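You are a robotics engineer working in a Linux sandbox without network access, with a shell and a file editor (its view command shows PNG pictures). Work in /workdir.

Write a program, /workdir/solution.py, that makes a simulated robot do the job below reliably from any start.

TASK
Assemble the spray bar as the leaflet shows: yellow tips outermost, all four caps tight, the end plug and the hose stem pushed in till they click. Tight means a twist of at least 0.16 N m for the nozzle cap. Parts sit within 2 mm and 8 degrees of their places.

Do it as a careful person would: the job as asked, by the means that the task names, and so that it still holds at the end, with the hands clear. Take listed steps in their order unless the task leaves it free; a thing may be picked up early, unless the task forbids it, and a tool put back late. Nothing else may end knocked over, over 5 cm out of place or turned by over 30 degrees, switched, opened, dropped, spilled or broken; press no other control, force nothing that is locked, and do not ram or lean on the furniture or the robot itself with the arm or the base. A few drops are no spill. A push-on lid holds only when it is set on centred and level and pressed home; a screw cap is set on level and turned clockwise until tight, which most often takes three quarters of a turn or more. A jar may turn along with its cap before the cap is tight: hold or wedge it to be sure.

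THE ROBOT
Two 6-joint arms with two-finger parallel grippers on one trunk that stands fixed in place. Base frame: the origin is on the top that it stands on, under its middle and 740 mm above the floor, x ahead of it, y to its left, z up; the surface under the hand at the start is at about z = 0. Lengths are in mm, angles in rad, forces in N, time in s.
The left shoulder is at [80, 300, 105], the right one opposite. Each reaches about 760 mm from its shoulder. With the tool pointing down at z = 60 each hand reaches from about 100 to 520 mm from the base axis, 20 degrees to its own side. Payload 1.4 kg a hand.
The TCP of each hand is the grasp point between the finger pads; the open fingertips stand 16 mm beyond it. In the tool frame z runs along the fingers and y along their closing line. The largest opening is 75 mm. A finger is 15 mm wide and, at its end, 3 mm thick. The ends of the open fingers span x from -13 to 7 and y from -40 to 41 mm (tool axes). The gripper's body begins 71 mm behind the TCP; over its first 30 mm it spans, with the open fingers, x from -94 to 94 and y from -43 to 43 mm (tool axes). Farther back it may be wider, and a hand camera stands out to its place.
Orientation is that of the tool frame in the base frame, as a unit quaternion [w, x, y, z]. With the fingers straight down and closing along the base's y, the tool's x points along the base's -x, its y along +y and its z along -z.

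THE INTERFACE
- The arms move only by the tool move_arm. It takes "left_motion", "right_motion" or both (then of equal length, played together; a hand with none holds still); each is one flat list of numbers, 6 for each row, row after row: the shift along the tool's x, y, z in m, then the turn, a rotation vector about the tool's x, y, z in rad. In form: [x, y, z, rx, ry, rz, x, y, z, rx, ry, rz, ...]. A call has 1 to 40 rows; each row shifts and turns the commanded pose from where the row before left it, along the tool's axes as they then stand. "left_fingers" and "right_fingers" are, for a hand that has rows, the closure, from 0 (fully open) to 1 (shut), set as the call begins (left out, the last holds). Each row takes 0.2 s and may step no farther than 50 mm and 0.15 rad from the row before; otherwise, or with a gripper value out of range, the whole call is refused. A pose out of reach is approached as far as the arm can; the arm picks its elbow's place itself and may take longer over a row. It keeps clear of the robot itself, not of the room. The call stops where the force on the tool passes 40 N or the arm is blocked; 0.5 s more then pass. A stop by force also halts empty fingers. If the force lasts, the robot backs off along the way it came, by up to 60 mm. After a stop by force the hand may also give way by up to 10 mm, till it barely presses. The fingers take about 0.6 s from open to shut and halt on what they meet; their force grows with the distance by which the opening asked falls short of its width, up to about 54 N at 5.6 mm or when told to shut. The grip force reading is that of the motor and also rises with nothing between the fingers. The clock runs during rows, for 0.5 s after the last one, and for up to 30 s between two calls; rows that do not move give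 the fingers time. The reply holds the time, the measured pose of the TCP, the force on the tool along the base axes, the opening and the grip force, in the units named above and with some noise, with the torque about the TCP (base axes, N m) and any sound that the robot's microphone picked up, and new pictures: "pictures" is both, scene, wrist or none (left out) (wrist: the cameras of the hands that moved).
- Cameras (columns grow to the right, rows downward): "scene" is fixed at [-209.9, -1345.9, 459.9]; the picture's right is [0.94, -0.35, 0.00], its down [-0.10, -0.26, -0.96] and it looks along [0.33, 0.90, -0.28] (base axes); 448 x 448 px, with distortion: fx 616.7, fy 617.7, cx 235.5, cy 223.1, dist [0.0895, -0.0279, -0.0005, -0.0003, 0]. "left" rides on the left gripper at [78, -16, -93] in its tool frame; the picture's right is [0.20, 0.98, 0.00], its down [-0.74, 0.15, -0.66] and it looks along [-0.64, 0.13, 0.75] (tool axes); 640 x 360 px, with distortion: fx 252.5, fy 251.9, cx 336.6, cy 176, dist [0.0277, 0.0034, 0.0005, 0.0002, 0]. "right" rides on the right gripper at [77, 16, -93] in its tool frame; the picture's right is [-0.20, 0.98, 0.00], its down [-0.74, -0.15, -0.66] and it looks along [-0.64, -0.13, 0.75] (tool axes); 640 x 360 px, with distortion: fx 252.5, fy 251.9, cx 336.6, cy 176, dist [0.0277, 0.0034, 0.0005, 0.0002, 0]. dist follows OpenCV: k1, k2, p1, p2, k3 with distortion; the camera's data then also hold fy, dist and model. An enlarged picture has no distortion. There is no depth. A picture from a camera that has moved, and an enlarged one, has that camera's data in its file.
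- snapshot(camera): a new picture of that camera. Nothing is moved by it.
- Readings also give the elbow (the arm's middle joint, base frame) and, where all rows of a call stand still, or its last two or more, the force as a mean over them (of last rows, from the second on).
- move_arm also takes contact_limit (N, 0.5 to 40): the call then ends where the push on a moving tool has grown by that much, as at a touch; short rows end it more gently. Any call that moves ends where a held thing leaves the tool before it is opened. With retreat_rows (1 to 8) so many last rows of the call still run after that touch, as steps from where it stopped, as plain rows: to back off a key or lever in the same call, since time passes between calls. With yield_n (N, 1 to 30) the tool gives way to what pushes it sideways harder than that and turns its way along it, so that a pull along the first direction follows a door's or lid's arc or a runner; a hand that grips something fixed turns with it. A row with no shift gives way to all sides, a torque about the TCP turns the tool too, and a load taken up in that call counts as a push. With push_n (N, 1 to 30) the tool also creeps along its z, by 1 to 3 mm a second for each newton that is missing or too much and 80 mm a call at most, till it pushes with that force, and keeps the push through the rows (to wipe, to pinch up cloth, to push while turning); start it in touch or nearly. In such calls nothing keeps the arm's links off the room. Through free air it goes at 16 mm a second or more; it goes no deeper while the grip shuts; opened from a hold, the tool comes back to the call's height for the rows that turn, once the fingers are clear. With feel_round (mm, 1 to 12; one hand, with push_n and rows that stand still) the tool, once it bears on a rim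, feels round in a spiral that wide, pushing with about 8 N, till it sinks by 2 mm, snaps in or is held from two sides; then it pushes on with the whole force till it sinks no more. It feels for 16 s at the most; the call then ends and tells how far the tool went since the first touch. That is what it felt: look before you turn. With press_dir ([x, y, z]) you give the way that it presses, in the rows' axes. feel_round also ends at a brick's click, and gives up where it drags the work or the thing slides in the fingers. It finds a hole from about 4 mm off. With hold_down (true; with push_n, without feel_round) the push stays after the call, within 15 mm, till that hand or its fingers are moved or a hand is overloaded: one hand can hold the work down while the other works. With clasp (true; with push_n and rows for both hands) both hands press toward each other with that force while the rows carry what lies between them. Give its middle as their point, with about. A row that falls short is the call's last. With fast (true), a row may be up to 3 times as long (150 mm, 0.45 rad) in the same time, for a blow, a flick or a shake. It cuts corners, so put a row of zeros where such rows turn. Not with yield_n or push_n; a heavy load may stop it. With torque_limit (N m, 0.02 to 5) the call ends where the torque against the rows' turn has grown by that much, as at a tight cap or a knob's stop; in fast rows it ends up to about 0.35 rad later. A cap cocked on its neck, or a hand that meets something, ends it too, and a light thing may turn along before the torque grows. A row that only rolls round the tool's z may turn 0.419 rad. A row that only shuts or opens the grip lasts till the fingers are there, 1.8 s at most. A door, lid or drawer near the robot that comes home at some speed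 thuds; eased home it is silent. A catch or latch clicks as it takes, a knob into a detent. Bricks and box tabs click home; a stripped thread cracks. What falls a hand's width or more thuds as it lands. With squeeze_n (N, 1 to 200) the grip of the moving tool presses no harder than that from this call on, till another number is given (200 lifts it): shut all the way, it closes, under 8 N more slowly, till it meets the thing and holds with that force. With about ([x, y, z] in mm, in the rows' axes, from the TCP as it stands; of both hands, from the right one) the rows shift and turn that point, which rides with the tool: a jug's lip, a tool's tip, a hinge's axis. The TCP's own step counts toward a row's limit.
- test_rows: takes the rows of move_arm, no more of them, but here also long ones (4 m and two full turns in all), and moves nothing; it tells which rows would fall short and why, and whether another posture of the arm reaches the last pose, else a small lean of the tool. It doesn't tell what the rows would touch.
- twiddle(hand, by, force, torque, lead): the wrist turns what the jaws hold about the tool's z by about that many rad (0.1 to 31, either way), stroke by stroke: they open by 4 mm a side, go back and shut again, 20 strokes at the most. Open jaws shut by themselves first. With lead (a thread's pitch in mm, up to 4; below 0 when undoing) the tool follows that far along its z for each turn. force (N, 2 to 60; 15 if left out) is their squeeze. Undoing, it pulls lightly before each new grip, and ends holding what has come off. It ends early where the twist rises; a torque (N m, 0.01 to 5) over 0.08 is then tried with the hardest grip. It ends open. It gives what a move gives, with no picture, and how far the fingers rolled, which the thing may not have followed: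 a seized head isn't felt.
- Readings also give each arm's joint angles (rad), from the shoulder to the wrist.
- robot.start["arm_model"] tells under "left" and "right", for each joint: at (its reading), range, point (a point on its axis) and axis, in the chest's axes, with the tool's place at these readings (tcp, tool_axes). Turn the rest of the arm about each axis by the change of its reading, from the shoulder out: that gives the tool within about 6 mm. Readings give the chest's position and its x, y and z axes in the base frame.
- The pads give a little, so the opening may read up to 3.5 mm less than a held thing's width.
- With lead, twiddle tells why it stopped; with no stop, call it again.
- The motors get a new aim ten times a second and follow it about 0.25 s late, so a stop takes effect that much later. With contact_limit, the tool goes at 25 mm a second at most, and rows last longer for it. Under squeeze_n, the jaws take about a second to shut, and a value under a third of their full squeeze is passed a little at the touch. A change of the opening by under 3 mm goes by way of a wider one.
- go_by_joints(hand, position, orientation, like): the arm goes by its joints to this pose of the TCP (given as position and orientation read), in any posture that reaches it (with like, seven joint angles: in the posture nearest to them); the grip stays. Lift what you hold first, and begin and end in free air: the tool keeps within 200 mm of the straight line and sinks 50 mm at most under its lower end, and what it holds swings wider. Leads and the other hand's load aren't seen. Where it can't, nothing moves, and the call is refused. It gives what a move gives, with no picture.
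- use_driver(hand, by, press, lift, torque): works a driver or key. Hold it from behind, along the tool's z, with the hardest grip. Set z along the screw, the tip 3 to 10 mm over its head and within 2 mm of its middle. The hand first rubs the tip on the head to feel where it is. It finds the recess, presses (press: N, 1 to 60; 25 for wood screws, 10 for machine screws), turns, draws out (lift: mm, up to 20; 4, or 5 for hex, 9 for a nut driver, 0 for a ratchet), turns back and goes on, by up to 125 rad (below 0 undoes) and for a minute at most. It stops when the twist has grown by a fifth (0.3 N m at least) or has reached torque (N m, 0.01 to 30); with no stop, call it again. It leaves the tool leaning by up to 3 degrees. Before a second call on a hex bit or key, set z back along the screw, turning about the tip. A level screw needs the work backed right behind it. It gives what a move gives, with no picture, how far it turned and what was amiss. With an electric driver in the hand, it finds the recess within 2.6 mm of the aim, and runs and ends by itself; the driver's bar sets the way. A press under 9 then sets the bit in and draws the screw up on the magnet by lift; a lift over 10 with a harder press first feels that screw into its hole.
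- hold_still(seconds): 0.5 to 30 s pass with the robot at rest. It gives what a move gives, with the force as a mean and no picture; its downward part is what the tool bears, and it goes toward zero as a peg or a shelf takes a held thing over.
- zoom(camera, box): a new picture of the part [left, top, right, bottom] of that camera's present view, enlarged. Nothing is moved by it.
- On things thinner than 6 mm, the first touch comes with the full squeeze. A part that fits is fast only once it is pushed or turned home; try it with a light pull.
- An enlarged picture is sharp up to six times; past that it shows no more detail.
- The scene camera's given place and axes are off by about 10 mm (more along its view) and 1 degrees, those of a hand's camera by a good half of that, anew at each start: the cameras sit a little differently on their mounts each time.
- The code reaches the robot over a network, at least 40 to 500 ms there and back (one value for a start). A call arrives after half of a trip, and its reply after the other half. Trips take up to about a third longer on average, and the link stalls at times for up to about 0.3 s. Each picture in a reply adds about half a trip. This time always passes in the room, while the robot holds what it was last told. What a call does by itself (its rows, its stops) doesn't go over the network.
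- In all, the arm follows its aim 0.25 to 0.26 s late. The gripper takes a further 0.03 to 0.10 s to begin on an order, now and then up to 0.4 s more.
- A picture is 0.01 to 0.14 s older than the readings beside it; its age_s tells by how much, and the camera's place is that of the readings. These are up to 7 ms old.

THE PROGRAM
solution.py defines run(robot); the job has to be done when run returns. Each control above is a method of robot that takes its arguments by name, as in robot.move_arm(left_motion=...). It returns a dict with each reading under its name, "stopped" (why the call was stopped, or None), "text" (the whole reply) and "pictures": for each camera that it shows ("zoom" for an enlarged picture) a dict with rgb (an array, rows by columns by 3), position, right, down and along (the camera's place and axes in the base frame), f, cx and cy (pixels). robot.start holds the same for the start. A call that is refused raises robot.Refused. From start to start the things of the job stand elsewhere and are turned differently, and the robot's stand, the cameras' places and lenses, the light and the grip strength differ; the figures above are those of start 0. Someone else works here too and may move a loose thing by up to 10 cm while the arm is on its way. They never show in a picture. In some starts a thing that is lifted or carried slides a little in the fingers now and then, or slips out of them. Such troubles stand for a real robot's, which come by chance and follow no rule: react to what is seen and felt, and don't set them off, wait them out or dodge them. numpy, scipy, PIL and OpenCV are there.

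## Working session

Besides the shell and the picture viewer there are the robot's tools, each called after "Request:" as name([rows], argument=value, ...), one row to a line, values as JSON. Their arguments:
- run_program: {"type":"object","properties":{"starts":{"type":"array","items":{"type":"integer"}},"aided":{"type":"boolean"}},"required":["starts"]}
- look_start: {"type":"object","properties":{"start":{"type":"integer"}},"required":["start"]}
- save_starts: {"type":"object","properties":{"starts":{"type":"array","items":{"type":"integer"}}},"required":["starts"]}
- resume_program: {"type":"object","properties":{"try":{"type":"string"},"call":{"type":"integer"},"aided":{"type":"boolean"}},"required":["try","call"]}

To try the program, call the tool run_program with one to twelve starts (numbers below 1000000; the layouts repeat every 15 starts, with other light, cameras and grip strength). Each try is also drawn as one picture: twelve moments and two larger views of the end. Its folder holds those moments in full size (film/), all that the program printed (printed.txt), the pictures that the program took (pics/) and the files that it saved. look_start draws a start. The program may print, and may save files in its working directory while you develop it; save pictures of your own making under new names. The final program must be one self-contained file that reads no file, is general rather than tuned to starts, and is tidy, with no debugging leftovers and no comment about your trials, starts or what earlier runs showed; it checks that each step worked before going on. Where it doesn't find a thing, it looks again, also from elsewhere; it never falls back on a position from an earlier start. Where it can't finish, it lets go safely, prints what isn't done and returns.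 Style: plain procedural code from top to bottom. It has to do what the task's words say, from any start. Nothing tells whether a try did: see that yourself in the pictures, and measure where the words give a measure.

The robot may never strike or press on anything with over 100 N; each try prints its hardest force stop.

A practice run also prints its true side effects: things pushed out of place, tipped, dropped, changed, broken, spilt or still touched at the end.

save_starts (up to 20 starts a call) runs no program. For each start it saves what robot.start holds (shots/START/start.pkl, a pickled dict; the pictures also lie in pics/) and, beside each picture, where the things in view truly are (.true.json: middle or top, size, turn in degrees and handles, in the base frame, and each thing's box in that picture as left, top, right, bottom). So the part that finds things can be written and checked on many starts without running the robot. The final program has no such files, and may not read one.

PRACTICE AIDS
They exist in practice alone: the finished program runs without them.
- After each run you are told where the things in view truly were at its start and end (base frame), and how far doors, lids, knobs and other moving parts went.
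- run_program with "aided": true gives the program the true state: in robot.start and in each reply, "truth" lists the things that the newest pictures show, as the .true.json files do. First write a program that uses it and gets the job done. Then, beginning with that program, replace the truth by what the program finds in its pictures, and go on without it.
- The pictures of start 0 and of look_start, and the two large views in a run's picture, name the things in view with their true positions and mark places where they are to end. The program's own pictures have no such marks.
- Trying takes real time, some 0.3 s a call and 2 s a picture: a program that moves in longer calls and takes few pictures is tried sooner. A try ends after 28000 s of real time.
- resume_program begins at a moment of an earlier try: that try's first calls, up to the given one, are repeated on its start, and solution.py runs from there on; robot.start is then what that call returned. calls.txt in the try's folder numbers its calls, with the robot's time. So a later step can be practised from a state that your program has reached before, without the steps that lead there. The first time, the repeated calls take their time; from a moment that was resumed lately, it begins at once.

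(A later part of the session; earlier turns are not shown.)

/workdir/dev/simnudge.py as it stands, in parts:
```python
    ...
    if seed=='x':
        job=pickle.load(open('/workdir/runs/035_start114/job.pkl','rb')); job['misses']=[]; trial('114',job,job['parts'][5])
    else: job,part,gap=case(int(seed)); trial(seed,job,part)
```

View /tmp/m.png

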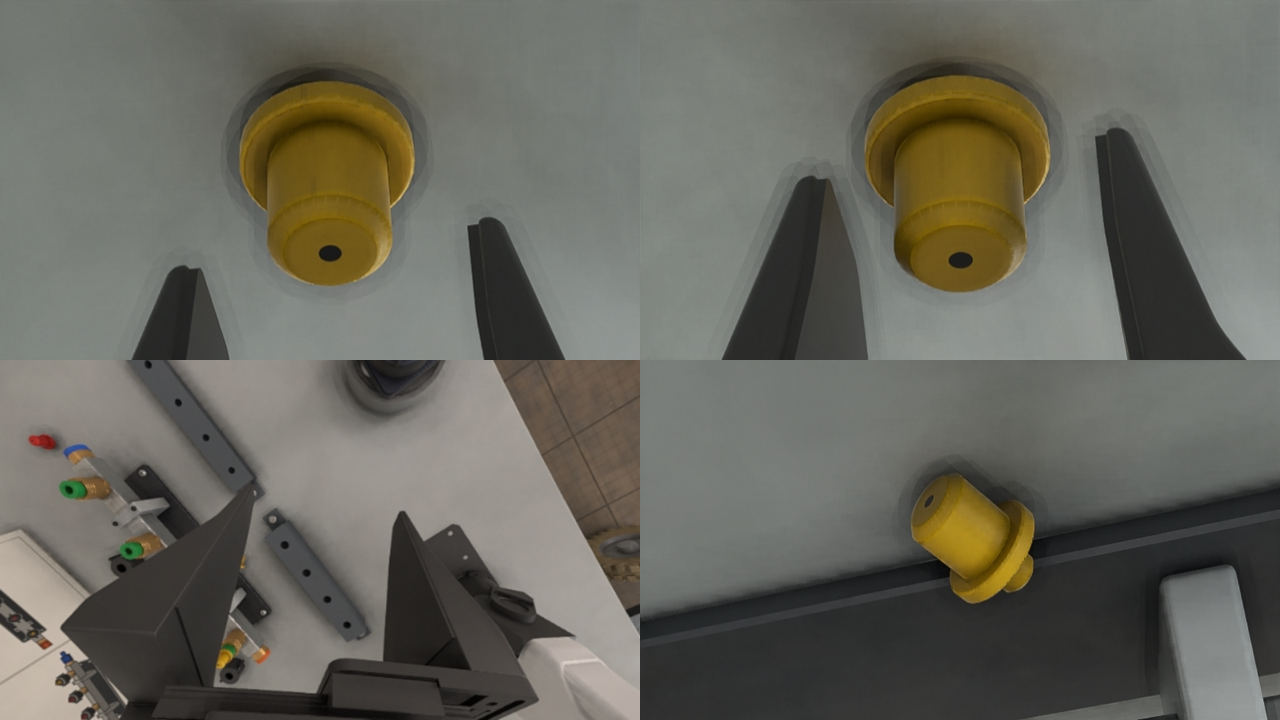

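```bash
cd /workdir; cat > solution.py <<'P'
def run(robot):
    print(robot.start['text'][:1500])
P
python - <<'P'
import json,glob,cv2,numpy as np
for d in('runs/045_start186','runs/046_start189'):
    L=[l.split() for l in open(d+'/calls.txt')]
    import collections; print(d,collections.Counter(l[-1] for l in L))
for d in('runs/045_start185','runs/046_start192'):
    L=[l.split() for l in open(d+'/calls.txt')]
    print(d,collections.Counter(l[-1] for l in L))
P
```

```text
runs/045_start186 Counter({'move_arm': 369, 'test_rows': 206, 'zoom': 158})
runs/046_start189 Counter({'move_arm': 347, 'test_rows': 210, 'zoom': 157})
runs/045_start185 Counter({'move_arm': 278, 'zoom': 130, 'test_rows': 53})
runs/046_start192 Counter({'move_arm': 287, 'zoom': 136, 'test_rows': 63})
```

Request:
resume_program(try="046_start190", call=148)

```text
start 190: the program ran to its end; ended at 275 s after 0 calls; force stops 0; side effects: sb tip3 is still touched; picture: runs/047_start190/film.png
truly, at the start (base frame, mm): tip filter middle [263.0, -86.0, 15.0], turned -14.0 degrees; spray tip middle [263.0, 259.0, 11.0], turned 22.0 degrees; tip filter middle [271.0, 57.0, 15.0], turned 143.0 degrees; spray tip middle [389.0, -174.0, 11.0], turned -161.0 degrees; tip filter middle [219.0, 350.0, 15.0], turned -42.0 degrees; spray tip middle [412.0, 147.0, 11.0], turned -125.0 degrees; tip filter middle [161.0, -163.0, 15.0], turned -129.0 degrees; spray tip middle [118.0, -5.0, 11.0], turned -155.0 degrees; nozzle cap middle [197.0, 423.0, 11.0], turned 15.0 degrees; nozzle cap middle [422.0, 212.0, 11.0], turned 3.0 degrees; nozzle cap middle [427.0, -4.0, 11.0], turned 106.0 degrees; nozzle cap middle [322.0, -325.0, 11.0], turned 158.0 degrees; end plug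 middle [279.0, 329.0, 10.0], turned -124.0 degrees; hose stem middle [517.0, -218.0, 10.0], turned 107.0 degrees; spray bar leaflet middle [611.0, 84.0, 133.0], turned -90.0 degrees; clogged screen middle [410.0, -640.0, 25.0], turned -90.0 degrees
truly, at the end (base frame, mm): tip filter middle [340.0, 1.0, 69.0], turned 31.0 degrees; spray tip middle [340.0, 157.0, 89.0], turned 7.0 degrees; tip filter middle [340.0, 79.0, 69.0], turned -172.0 degrees; spray tip middle [389.0, -174.0, 11.0], turned -161.0 degrees; tip filter middle [340.0, 157.0, 69.0], turned -42.0 degrees; spray tip middle [412.0, 147.0, 11.0], turned -125.0 degrees; tip filter middle [340.0, -77.0, 69.0], turned -99.0 degrees; spray tip middle [116.0, -6.0, 51.0], turned -154.0 degrees; nozzle cap middle [197.0, 423.0, 11.0], turned 15.0 degrees; nozzle cap middle [422.0, 212.0, 11.0], turned 3.0 degrees; nozzle cap middle [427.0, -4.0, 11.0], turned 106.0 degrees; nozzle cap middle [322.0, -325.0, 11.0], turned 158.0 degrees; end plug middle [279.0, 329.0, 10.0], turned -124.0 degrees; hose stem middle [517.0, -218.0, 10.0], turned 107.0 degrees
time_s: 274.7
left_position: [249.7, 537.0, 198.2]
left_orientation: [0.084, -0.433, 0.897, 0.043]
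left_force: [0.2, -0.7, 0.4]
left_mean force: [0.33, 0.08, -0.71]
left_moment: [0.02, 0.0, 0.05]
left_width: 23.5
left_finger_force: 0.0
left_joint angles: [-0.892, 0.157, 0.0, 1.346, 1.45, 1.578, 0.007]
left_elbow: [100.9, 350.1, 365.5]
right_position: [115.8, -11.1, 69.9]
right_orientation: [0.034, -0.695, 0.716, 0.058]
right_force: [0.1, 0.1, -0.9]
right_mean force: [0.21, 0.49, -1.34]
right_moment: [0.0, -0.01, 0.01]
right_width: 10.5
right_finger_force: 27.3
right_joint angles: [1.372, 0.157, 0.0, 1.861, 1.002, 1.515, -0.164]
right_elbow: [73.7, -239.1, 368.1]
right joints allow a turn about the tool's z of: [2.269, -1.92]
chest position: [-0.0, 0.1, 105.0]
chest axes: [[1.0, 0.0, 0.0], [0.0, 1.0, 0.0], [0.0, 0.0, 1.0]]
```

Request:
resume_program(try="046_start190", call=150)

```text
start 190: the program ran to its end; ended at 279 s after 0 calls; force stops 0; side effects: sb tip3 is still touched; picture: runs/048_start190/film.png
truly, at the start (base frame, mm): tip filter middle [263.0, -86.0, 15.0], turned -14.0 degrees; spray tip middle [263.0, 259.0, 11.0], turned 22.0 degrees; tip filter middle [271.0, 57.0, 15.0], turned 143.0 degrees; spray tip middle [389.0, -174.0, 11.0], turned -161.0 degrees; tip filter middle [219.0, 350.0, 15.0], turned -42.0 degrees; spray tip middle [412.0, 147.0, 11.0], turned -125.0 degrees; tip filter middle [161.0, -163.0, 15.0], turned -129.0 degrees; spray tip middle [118.0, -5.0, 11.0], turned -155.0 degrees; nozzle cap middle [197.0, 423.0, 11.0], turned 15.0 degrees; nozzle cap middle [422.0, 212.0, 11.0], turned 3.0 degrees; nozzle cap middle [427.0, -4.0, 11.0], turned 106.0 degrees; nozzle cap middle [322.0, -325.0, 11.0], turned 158.0 degrees; end plug middle [279.0, 329.0, 10.0], turned -124.0 degrees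; hose stem middle [517.0, -218.0, 10.0], turned 107.0 degrees; spray bar leaflet middle [611.0, 84.0, 133.0], turned -90.0 degrees; clogged screen middle [410.0, -640.0, 25.0], turned -90.0 degrees
truly, at the end (base frame, mm): tip filter middle [340.0, 1.0, 69.0], turned 31.0 degrees; spray tip middle [340.0, 157.0, 89.0], turned 7.0 degrees; tip filter middle [340.0, 79.0, 69.0], turned -172.0 degrees; spray tip middle [389.0, -174.0, 11.0], turned -161.0 degrees; spray tip middle [412.0, 147.0, 11.0], turned -125.0 degrees; tip filter middle [340.0, -77.0, 69.0], turned -99.0 degrees; spray tip middle [340.0, -78.0, 113.0], turned -154.0 degrees; nozzle cap middle [197.0, 423.0, 11.0], turned 15.0 degrees; nozzle cap middle [422.0, 212.0, 11.0], turned 3.0 degrees; nozzle cap middle [427.0, -4.0, 11.0], turned 106.0 degrees; end plug middle [279.0, 329.0, 10.0], turned -124.0 degrees; spray bar leaflet middle [611.0, 84.0, 133.0], turned -90.0 degrees
time_s: 279.1
left_position: [249.7, 537.0, 198.3]
left_orientation: [0.084, -0.433, 0.896, 0.044]
left_force: [0.2, -0.6, 0.5]
left_mean force: [0.33, 0.11, -0.66]
left_moment: [0.02, 0.0, 0.05]
left_width: 23.5
left_finger_force: 0.0
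left_joint angles: [-0.894, 0.157, 0.0, 1.346, 1.45, 1.578, 0.007]
left_elbow: [100.9, 350.1, 365.5]
right_position: [339.3, -82.2, 130.0]
right_orientation: [0.046, -0.695, 0.715, 0.068]
right_force: [1.6, 0.6, 0.6]
right_mean force: [1.82, 1.14, 0.94]
right_moment: [-0.02, 0.01, 0.02]
right_width: 10.5
right_finger_force: 27.3
right_joint angles: [0.688, 0.356, 0.0, 1.367, 1.339, 1.428, -0.848]
right_elbow: [148.7, -228.1, 354.1]
right joints allow a turn about the tool's z of: [2.967, -1.222]
chest position: [-0.0, 0.1, 105.0]
chest axes: [[1.0, 0.0, 0.0], [0.0, 1.0, 0.0], [0.0, 0.0, 1.0]]
```

```bash
cd /workdir; cp /tmp/final_v3.py solution.py
```

```text
(no output)
```

```bash
cd /workdir; cat > dev/seq.py <<'P'
import sys,glob,cv2,numpy as np
d=glob.glob('/workdir/runs/'+sys.argv[1])[0]; a,b=int(sys.argv[2]),int(sys.argv[3])
Z=sorted(glob.glob(d+'/pics/*zoom.png'),key=lambda f:int(f.split('/')[-1].split('_')[0]))[a:b]
ims=[]
for f in Z:
    im=cv2.imread(f); w=im.shape[1]; im=cv2.resize(im[:,int(w*.15):int(w*.85)],(150,120),interpolation=cv2.INTER_AREA); cv2.putText(im,f.split('/')[-1][:3],(2,12),0,0.4,(255,0,255),1); ims.append(im)
while len(ims)%10: ims.append(np.zeros((120,150,3),np.uint8))
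cv2.imwrite(sys.argv[4],np.vstack([np.hstack(ims[i:i+10]) for i in range(0,len(ims),10)]))
P
python dev/seq.py 046_start189 0 90 /tmp/a.png; python dev/seq.py 045_start186 0 90 /tmp/b.png
```

```text
(no output)
```

View /tmp/a.png

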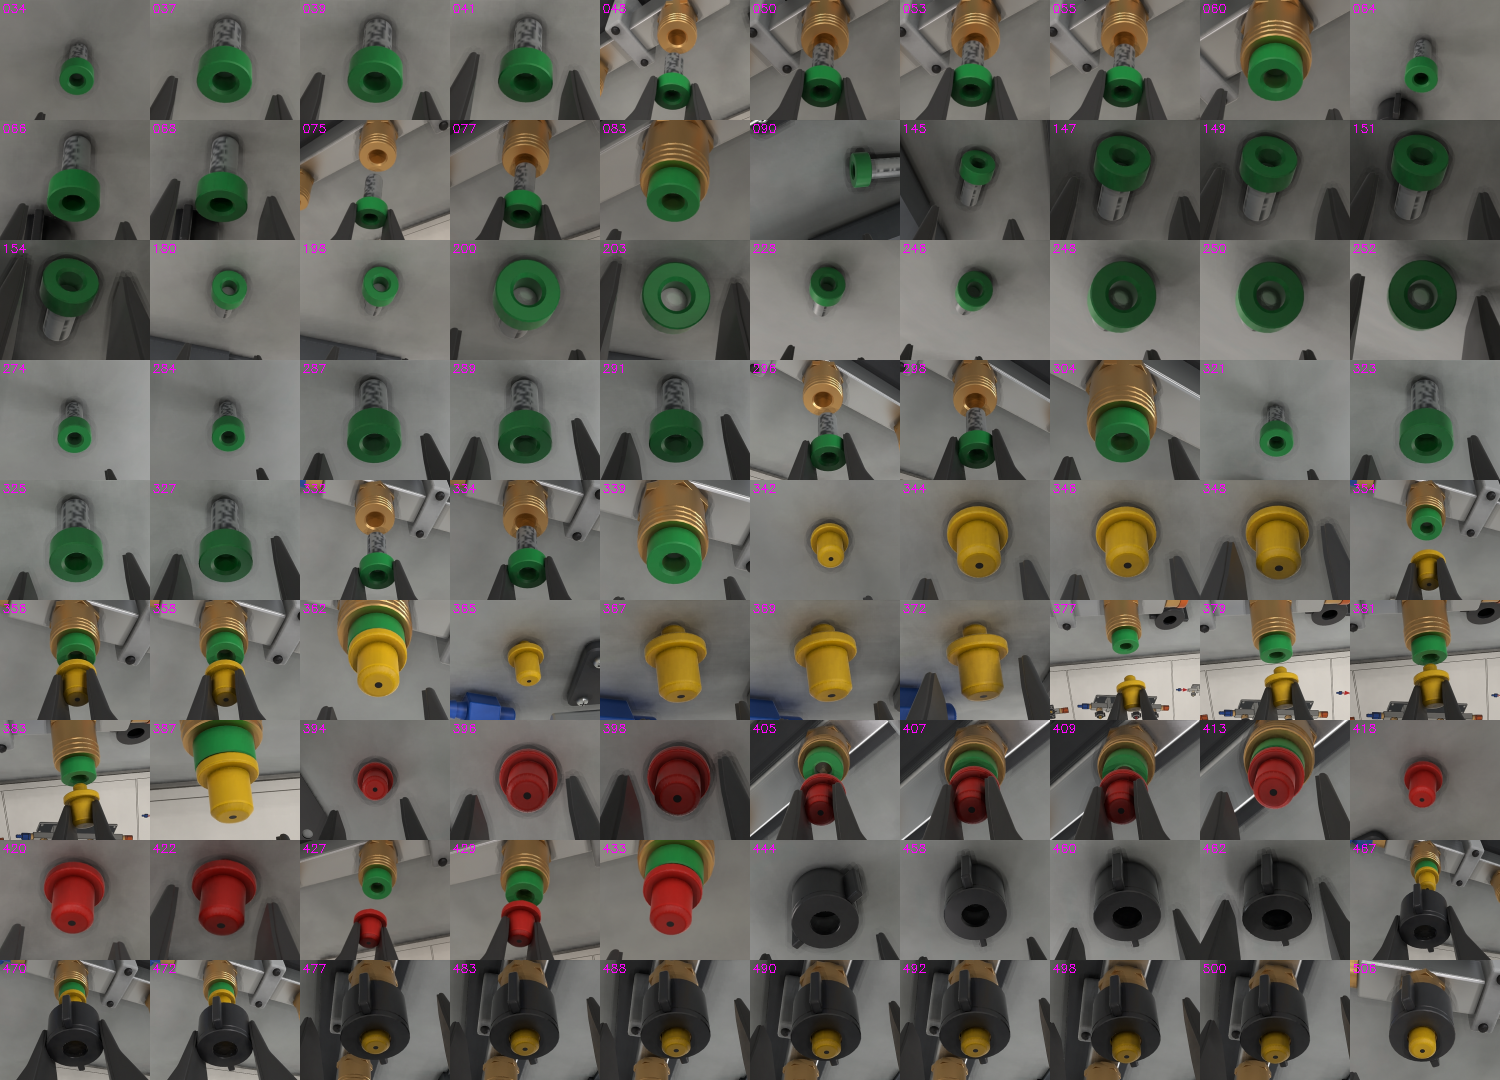

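View /tmp/b.png

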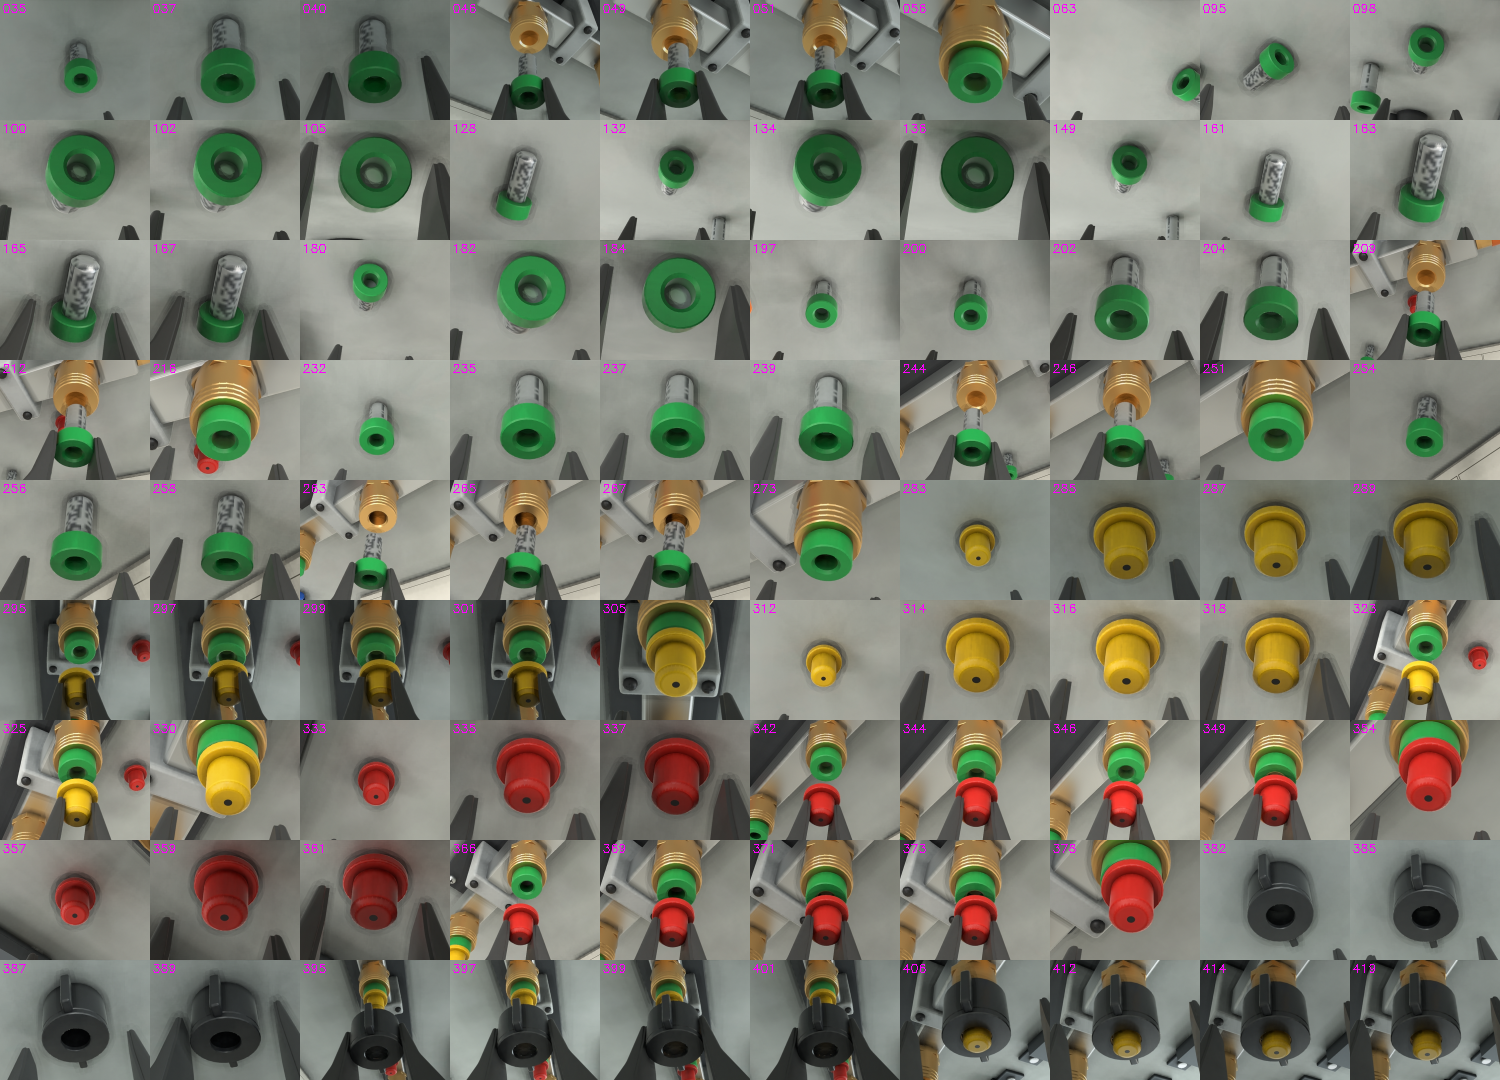

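```bash
cd /workdir; cmp solution.py runs/046_start194/solution.py && cmp solution.py runs/045_start180/solution.py && echo identical; grep -n -i "trial\b\|earlier\|start [0-9]\|debug\|TODO" solution.py | cut -c1-140
```

```text
identical
1677:            trial = fit_shape(own, layers, slid, turned, (4., 1., 4.), (0.03, 0.15, 0.2), 5., fingers)
1678:            middle = trial['position'] + along * trial['axes'][:, 2]
1679:            merit = trial['match'] * trial['seen'] * np.exp(-norm(middle - position - along * axes[:, 2]) / 40)
1681:                fit, best = trial, merit
1732:LEAST_TURN = 3.3 * np.pi    # a cap takes two turns; one that resists much earlier is not down
```

Request:
run_program(starts=[195,196,197,198,199,200,201,202])

```text
start 195: the program ran to its end; ended at 1022 s after 531 calls; force stops 0; side effects: none; picture: runs/049_start195/film.png
truly, at the start (base frame, mm): tip filter middle [416.0, 106.0, 15.0], turned 86.0 degrees; spray tip middle [258.0, -244.0, 8.0], turned 47.0 degrees; tip filter middle [301.0, -49.0, 15.0], turned -117.0 degrees; tip filter middle [432.0, -108.0, 15.0], turned -137.0 degrees; spray tip middle [368.0, -427.0, 11.0], turned 80.0 degrees; tip filter middle [275.0, 15.0, 15.0], turned 47.0 degrees; spray tip middle [259.0, -181.0, 11.0], turned 159.0 degrees; nozzle cap middle [301.0, 205.0, 11.0], turned 19.0 degrees; nozzle cap middle [119.0, -164.0, 11.0], turned 180.0 degrees; nozzle cap middle [163.0, -314.0, 11.0], turned 174.0 degrees; nozzle cap middle [180.0, -172.0, 11.0], turned 14.0 degrees; end plug middle [263.0, 126.0, 10.0], turned -76.0 degrees; hose stem middle [364.0, -552.0, 10.0], turned 170.0 degrees; spray bar leaflet middle [603.0, -139.0, 133.0], turned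 -86.0 degrees
truly, at the end (base frame, mm): spray tip middle [340.0, -327.0, 89.0], turned 133.0 degrees; tip filter middle [340.0, -249.0, 69.0], turned -165.0 degrees; spray tip middle [340.0, -249.0, 89.0], turned -164.0 degrees; tip filter middle [340.0, -327.0, 69.0], turned -90.0 degrees; spray tip middle [340.0, -171.0, 89.0], turned -130.0 degrees; tip filter middle [340.0, -171.0, 69.0], turned 63.0 degrees; spray tip middle [340.0, -93.0, 89.0], turned 159.0 degrees; nozzle cap middle [340.0, -93.0, 79.0], turned -59.0 degrees; nozzle cap middle [340.0, -171.0, 79.0], turned -165.0 degrees; nozzle cap middle [340.0, -327.0, 79.0], turned -34.0 degrees; nozzle cap middle [340.0, -249.0, 79.0], turned 16.0 degrees; end plug middle [340.0, -40.0, 40.0], turned 180.0 degrees; hose stem middle [340.0, -389.0, 40.0], turned 1.0 degrees; blue ring nut middle [320.0, -890.0, 9.0], turned -90.0 degrees; clear strainer dome middle [230.0, -910.0, 29.0], turned -90.0 degrees; clogged screen middle [410.0, -890.0, 25.0], turned -90.0 degrees
The spray bar is assembled.

start 196: the program ran to its end; ended at 1079 s after 475 calls; force stops 0; side effects: none; picture: runs/049_start196/film.png
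truly, at the start (base frame, mm): tip filter middle [73.0, 42.0, 15.0], turned 158.0 degrees; spray tip middle [197.0, -638.0, 11.0], turned 121.0 degrees; tip filter middle [148.0, -98.0, 15.0], turned 42.0 degrees; spray tip middle [119.0, -432.0, 11.0], turned 53.0 degrees; tip filter middle [167.0, -220.0, 15.0], turned 161.0 degrees; spray tip middle [435.0, -458.0, 11.0], turned -99.0 degrees; tip filter middle [137.0, 26.0, 15.0], turned 61.0 degrees; spray tip middle [148.0, -379.0, 11.0], turned 140.0 degrees; nozzle cap middle [264.0, -109.0, 11.0], turned 123.0 degrees; nozzle cap middle [420.0, -145.0, 11.0], turned -117.0 degrees; nozzle cap middle [433.0, -379.0, 11.0], turned -11.0 degrees; nozzle cap middle [396.0, -509.0, 11.0], turned 155.0 degrees; end plug middle [334.0, -21.0, 10.0], turned -111.0 degrees; hose stem middle [309.0, -577.0, 10.0], turned 139.0 degrees; spray bar leaflet middle [582.0, -248.0, 133.0], turned -88.0 degrees
truly, at the end (base frame, mm): tip filter middle [340.0, -143.0, 69.0], turned 132.0 degrees; spray tip middle [339.0, -377.0, 89.0], turned 107.0 degrees; tip filter middle [340.0, -299.0, 69.0], turned 40.0 degrees; spray tip middle [340.0, -221.0, 89.0], turned 158.0 degrees; spray tip middle [340.0, -299.0, 89.0], turned -118.0 degrees; tip filter middle [340.0, -221.0, 69.0], turned -44.0 degrees; spray tip middle [340.0, -143.0, 89.0], turned 6.0 degrees; nozzle cap middle [340.0, -143.0, 79.0], turned 179.0 degrees; nozzle cap middle [340.0, -221.0, 79.0], turned 91.0 degrees; nozzle cap middle [340.0, -299.0, 79.0], turned 9.0 degrees; nozzle cap middle [340.0, -377.0, 79.0], turned 163.0 degrees; end plug middle [340.0, -90.0, 40.0], turned 180.0 degrees; hose stem middle [340.0, -439.0, 40.0], turned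 1.0 degrees; spray bar leaflet middle [582.0, -248.0, 133.0], turned -88.0 degrees
The spray bar is assembled.

start 197: the program ran to its end; ended at 1072 s after 492 calls; force stops 0; side effects: none; picture: runs/049_start197/film.png
truly, at the start (base frame, mm): tip filter middle [286.0, 68.0, 15.0], turned 149.0 degrees; spray tip middle [338.0, -462.0, 11.0], turned 30.0 degrees; tip filter middle [167.0, -126.0, 15.0], turned 161.0 degrees; spray tip middle [151.0, -210.0, 11.0], turned -129.0 degrees; tip filter middle [368.0, 144.0, 15.0], turned -34.0 degrees; spray tip middle [138.0, -254.0, 11.0], turned -58.0 degrees; tip filter middle [270.0, -250.0, 15.0], turned -134.0 degrees; spray tip middle [280.0, -86.0, 11.0], turned -69.0 degrees; nozzle cap middle [275.0, -142.0, 11.0], turned 82.0 degrees; nozzle cap middle [101.0, -502.0, 11.0], turned -12.0 degrees; nozzle cap middle [269.0, -342.0, 11.0], turned 139.0 degrees; end plug middle [403.0, 8.0, 10.0], turned -105.0 degrees; hose stem middle [332.0, -389.0, 10.0], turned 118.0 degrees; spray bar leaflet middle [566.0, -284.0, 133.0], turned -86.0 degrees
truly, at the end (base frame, mm): tip filter middle [340.0, -121.0, 69.0], turned 164.0 degrees; tip filter middle [340.0, -199.0, 69.0], turned 28.0 degrees; spray tip middle [340.0, -121.0, 89.0], turned -23.0 degrees; tip filter middle [340.0, -43.0, 69.0], turned -124.0 degrees; spray tip middle [288.0, -99.0, 8.0], turned -5.0 degrees; nozzle cap middle [340.0, -121.0, 79.0], turned 150.0 degrees; nozzle cap middle [265.0, 8.0, 15.0], turned -151.0 degrees; end plug middle [403.0, 8.0, 10.0], turned -105.0 degrees; hose stem middle [332.0, -389.0, 10.0], turned 118.0 degrees; blue ring nut middle [320.0, -840.0, 9.0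], turned -90.0 degrees; clear strainer dome middle [230.0, -860.0, 29.0], turned -90.0 degrees; clogged screen middle [410.0, -840.0, 25.0], turned -90.0 degrees; spray bar leaflet middle [566.0, -284.0, 133.0], turned -86.0 degrees
Not done: no orange plug; no blue stem; the cap at socket 4 isn't tight

start 198: the program ran to its end; ended at 1090 s after 487 calls; force stops 0; side effects: none; picture: runs/049_start198/film.png
truly, at the start (base frame, mm): tip filter middle [307.0, 187.0, 15.0], turned -111.0 degrees; spray tip middle [155.0, 0.0, 11.0], turned 143.0 degrees; tip filter middle [366.0, 112.0, 15.0], turned -59.0 degrees; tip filter middle [434.0, -47.0, 15.0], turned -170.0 degrees; spray tip middle [417.0, -137.0, 11.0], turned -57.0 degrees; tip filter middle [7.0, 184.0, 15.0], turned 146.0 degrees; spray tip middle [150.0, -393.0, 11.0], turned 140.0 degrees; nozzle cap middle [399.0, 166.0, 11.0], turned 71.0 degrees; nozzle cap middle [149.0, 138.0, 11.0], turned 148.0 degrees; nozzle cap middle [423.0, -244.0, 11.0], turned -74.0 degrees; nozzle cap middle [282.0, -52.0, 11.0], turned -47.0 degrees; end plug middle [305.0, 105.0, 10.0], turned -119.0 degrees; hose stem middle [323.0, -269.0, 10.0], turned 178.0 degrees; spray bar leaflet middle [589.0, -100.0, 133.0], turned -90.0 degrees
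truly, at the end (base frame, mm): tip filter middle [340.0, 57.0, 69.0], turned -66.0 degrees; spray tip middle [340.0, 57.0, 89.0], turned -111.0 degrees; spray tip middle [340.0, -99.0, 89.0], turned 39.0 degrees; tip filter middle [340.0, -177.0, 69.0], turned 130.0 degrees; spray tip middle [340.0, -21.0, 89.0], turned 4.0 degrees; tip filter middle [340.0, -21.0, 69.0], turned 175.0 degrees; spray tip middle [340.0, -177.0, 89.0], turned -55.0 degrees; nozzle cap middle [340.0, 57.0, 79.0], turned 105.0 degrees; nozzle cap middle [340.0, -21.0, 79.0], turned 31.0 degrees; nozzle cap middle [340.0, -177.0, 79.0], turned 30.0 degrees; nozzle cap middle [340.0, -99.0, 79.0], turned -51.0 degrees; end plug middle [340.0, 110.0, 40.0], turned 180.0 degrees; hose stem middle [340.0, -239.0, 40.0], turned 0.0 degrees; clear strainer dome middle [230.0, -760.0, 29.0], turned -90.0 degrees; blue ring nut middle [320.0, -740.0, 9.0], turned -90.0 degrees; clogged screen middle [410.0, -740.0, 25.0], turned -90.0 degrees
The spray bar is assembled.

start 199: the program ran to its end; ended at 995 s after 541 calls; force stops 0; side effects: none; picture: runs/049_start199/film.png
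truly, at the start (base frame, mm): tip filter middle [31.0, 142.0, 15.0], turned 98.0 degrees; spray tip middle [305.0, -327.0, 11.0], turned -24.0 degrees; tip filter middle [182.0, 211.0, 15.0], turned -135.0 degrees; spray tip middle [377.0, -441.0, 11.0], turned -117.0 degrees; tip filter middle [457.0, -209.0, 15.0], turned 18.0 degrees; spray tip middle [449.0, -25.0, 11.0], turned -124.0 degrees; tip filter middle [81.0, -152.0, 15.0], turned 41.0 degrees; spray tip middle [404.0, -28.0, 11.0], turned -78.0 degrees; nozzle cap middle [253.0, 241.0, 11.0], turned 157.0 degrees; nozzle cap middle [103.0, -65.0, 11.0], turned -102.0 degrees; nozzle cap middle [383.0, -297.0, 11.0], turned -55.0 degrees; end plug middle [382.0, 258.0, 10.0], turned -97.0 degrees; hose stem middle [434.0, -331.0, 10.0], turned 142.0 degrees; spray bar leaflet middle [595.0, -92.0, 133.0], turned -87.0 degrees
truly, at the end (base frame, mm): tip filter middle [340.0, -21.0, 69.0], turned -144.0 degrees; spray tip middle [340.0, -177.0, 89.0], turned 32.0 degrees; tip filter middle [340.0, 57.0, 69.0], turned 162.0 degrees; spray tip middle [340.0, -99.0, 89.0], turned 48.0 degrees; tip filter middle [340.0, -177.0, 69.0], turned -45.0 degrees; spray tip middle [340.0, -21.0, 89.0], turned 144.0 degrees; spray tip middle [340.0, 57.0, 89.0], turned -120.0 degrees; nozzle cap middle [340.0, 57.0, 79.0], turned 56.0 degrees; nozzle cap middle [340.0, -21.0, 79.0], turned 161.0 degrees; nozzle cap middle [340.0, -177.0, 79.0], turned 75.0 degrees; nozzle cap middle [340.0, -99.0, 79.0], turned 61.0 degrees; end plug middle [340.0, 110.0, 40.0], turned 180.0 degrees; hose stem middle [340.0, -239.0, 40.0], turned 0.0 degrees; clear strainer dome middle [230.0, -760.0, 29.0], turned -90.0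 degrees; blue ring nut middle [320.0, -740.0, 9.0], turned -90.0 degrees; clogged screen middle [410.0, -740.0, 25.0], turned -90.0 degrees
The spray bar is assembled.

start 200: the program ran to its end; ended at 1087 s after 479 calls; force stops 0; side effects: none; picture: runs/049_start200/film.png
truly, at the start (base frame, mm): tip filter middle [283.0, -178.0, 15.0], turned 16.0 degrees; spray tip middle [466.0, -374.0, 11.0], turned 168.0 degrees; tip filter middle [301.0, 173.0, 15.0], turned -90.0 degrees; spray tip middle [188.0, -450.0, 11.0], turned 45.0 degrees; tip filter middle [142.0, 15.0, 15.0], turned -43.0 degrees; spray tip middle [75.0, -456.0, 11.0], turned 68.0 degrees; tip filter middle [160.0, -29.0, 15.0], turned 101.0 degrees; spray tip middle [421.0, -500.0, 11.0], turned -72.0 degrees; nozzle cap middle [234.0, 248.0, 11.0], turned -126.0 degrees; nozzle cap middle [452.0, -49.0, 11.0], turned 178.0 degrees; nozzle cap middle [379.0, -430.0, 11.0], turned -93.0 degrees; nozzle cap middle [440.0, -126.0, 11.0], turned 109.0 degrees; end plug middle [464.0, 121.0, 10.0], turned -116.0 degrees; hose stem middle [290.0, -477.0, 10.0], turned 118.0 degrees; spray bar leaflet middle [606.0, -246.0, 133.0], turned -88.0 degrees
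truly, at the end (base frame, mm): tip filter middle [340.0, -277.0, 69.0], turned -104.0 degrees; spray tip middle [340.0, -43.0, 89.0], turned -148.0 degrees; tip filter middle [340.0, -43.0, 69.0], turned -105.0 degrees; spray tip middle [339.0, -121.0, 89.0], turned -165.0 degrees; tip filter middle [340.0, -121.0, 69.0], turned -134.0 degrees; spray tip middle [340.0, -199.0, 89.0], turned -96.0 degrees; tip filter middle [340.0, -199.0, 69.0], turned -35.0 degrees; spray tip middle [340.0, -277.0, 89.0], turned -73.0 degrees; nozzle cap middle [340.0, -43.0, 79.0], turned 138.0 degrees; nozzle cap middle [340.0, -121.0, 79.0], turned -119.0 degrees; nozzle cap middle [340.0, -277.0, 79.0], turned 0.0 degrees; nozzle cap middle [340.0, -199.0, 79.0], turned -137.0 degrees; end plug middle [340.0, 10.0, 40.0], turned 0.0 degrees; hose stem middle [340.0, -339.0, 40.0], turned 1.0 degrees; clear strainer dome middle [230.0, -860.0, 29.0], turned -90.0 degrees; clogged screen middle [410.0, -840.0, 25.0], turned -90.0 degrees
The spray bar is assembled.

start 201: the program ran to its end; ended at 1107 s after 650 calls; force stops 0; side effects: none; picture: runs/049_start201/film.png
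truly, at the start (base frame, mm): tip filter middle [419.0, -106.0, 15.0], turned 148.0 degrees; tip filter middle [150.0, 107.0, 15.0], turned 124.0 degrees; spray tip middle [406.0, 121.0, 11.0], turned -1.0 degrees; tip filter middle [460.0, 37.0, 15.0], turned -18.0 degrees; spray tip middle [277.0, -23.0, 11.0], turned -126.0 degrees; tip filter middle [111.0, 33.0, 15.0], turned 120.0 degrees; spray tip middle [128.0, -116.0, 11.0], turned -129.0 degrees; nozzle cap middle [418.0, 232.0, 11.0], turned -88.0 degrees; nozzle cap middle [37.0, 161.0, 11.0], turned -170.0 degrees; nozzle cap middle [271.0, -237.0, 11.0], turned -6.0 degrees; nozzle cap middle [126.0, -47.0, 11.0], turned -26.0 degrees; end plug middle [480.0, 319.0, 10.0], turned -128.0 degrees; hose stem middle [449.0, -228.0, 10.0], turned 169.0 degrees; spray bar leaflet middle [595.0, 68.0, 133.0], turned -91.0 degrees; clogged screen middle [410.0, -640.0, 25.0], turned -90.0 degrees
truly, at the end (base frame, mm): spray tip middle [340.0, -77.0, 89.0], turned -126.0 degrees; spray tip middle [340.0, 79.0, 89.0], turned -29.0 degrees; tip filter middle [340.0, 1.0, 69.0], turned -3.0 degrees; spray tip middle [340.0, 1.0, 89.0], turned -21.0 degrees; spray tip middle [340.0, 157.0, 89.0], turned -23.0 degrees; nozzle cap middle [340.0, 157.0, 79.0], turned 150.0 degrees; nozzle cap middle [340.0, 79.0, 79.0], turned -169.0 degrees; nozzle cap middle [340.0, -77.0, 79.0], turned 106.0 degrees; nozzle cap middle [340.0, 1.0, 79.0], turned -77.0 degrees; end plug middle [340.0, 210.0, 40.0], turned 180.0 degrees; hose stem middle [340.0, -139.0, 40.0], turned 179.0 degrees; clear strainer dome middle [230.0, -660.0, 29.0], turned -90.0 degrees; blue ring nut middle [320.0, -640.0, 9.0], turned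 -90.0 degrees; clogged screen middle [410.0, -640.0, 25.0], turned -90.0 degrees; clean screen middle [230.0, -930.0, 25.0], turned -90.0 degrees; strainer leaflet middle [599.0, -790.0, 133.0], turned -90.0 degrees
The spray bar is assembled.

start 202: the program ran to its end; ended at 1159 s after 539 calls; force stops 0; side effects: none; picture: runs/049_start202/film.png
truly, at the start (base frame, mm): tip filter middle [463.0, -80.0, 15.0], turned -7.0 degrees; spray tip middle [430.0, -232.0, 11.0], turned 43.0 degrees; tip filter middle [274.0, -59.0, 15.0], turned -130.0 degrees; spray tip middle [248.0, 107.0, 11.0], turned 116.0 degrees; tip filter middle [127.0, -110.0, 15.0], turned -11.0 degrees; spray tip middle [293.0, -123.0, 11.0], turned -55.0 degrees; tip filter middle [122.0, 49.0, 15.0], turned -163.0 degrees; spray tip middle [61.0, -151.0, 11.0], turned 108.0 degrees; nozzle cap middle [462.0, 285.0, 11.0], turned -74.0 degrees; nozzle cap middle [163.0, -37.0, 11.0], turned 130.0 degrees; nozzle cap middle [510.0, -412.0, 11.0], turned 69.0 degrees; end plug middle [242.0, 258.0, 10.0], turned -88.0 degrees; hose stem middle [510.0, -279.0, 10.0], turned 162.0 degrees; spray bar leaflet middle [610.0, -17.0, 133.0], turned -92.0 degrees
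truly, at the end (base frame, mm): tip filter middle [340.0, -21.0, 69.0], turned -23.0 degrees; spray tip middle [340.0, -177.0, 89.0], turned 172.0 degrees; tip filter middle [340.0, -177.0, 69.0], turned 150.0 degrees; spray tip middle [340.0, -21.0, 89.0], turned -125.0 degrees; tip filter middle [340.0, -99.0, 69.0], turned -11.0 degrees; spray tip middle [340.0, -99.0, 89.0], turned 65.0 degrees; tip filter middle [340.0, 57.0, 69.0], turned -132.0 degrees; spray tip middle [340.0, 57.0, 89.0], turned 47.0 degrees; nozzle cap middle [340.0, 57.0, 79.0], turned -31.0 degrees; nozzle cap middle [340.0, -21.0, 79.0], turned 27.0 degrees; nozzle cap middle [340.0, -99.0, 79.0], turned -14.0 degrees; nozzle cap middle [340.0, -177.0, 79.0], turned 29.0 degrees; end plug middle [340.0, 110.0, 40.0], turned 180.0 degrees; hose stem middle [340.0, -239.0, 40.0], turned 180.0 degrees; clear strainer dome middle [230.0, -760.0, 29.0], turned -90.0 degrees; blue ring nut middle [320.0, -740.0, 9.0], turned -90.0 degrees
The spray bar is assembled.
```

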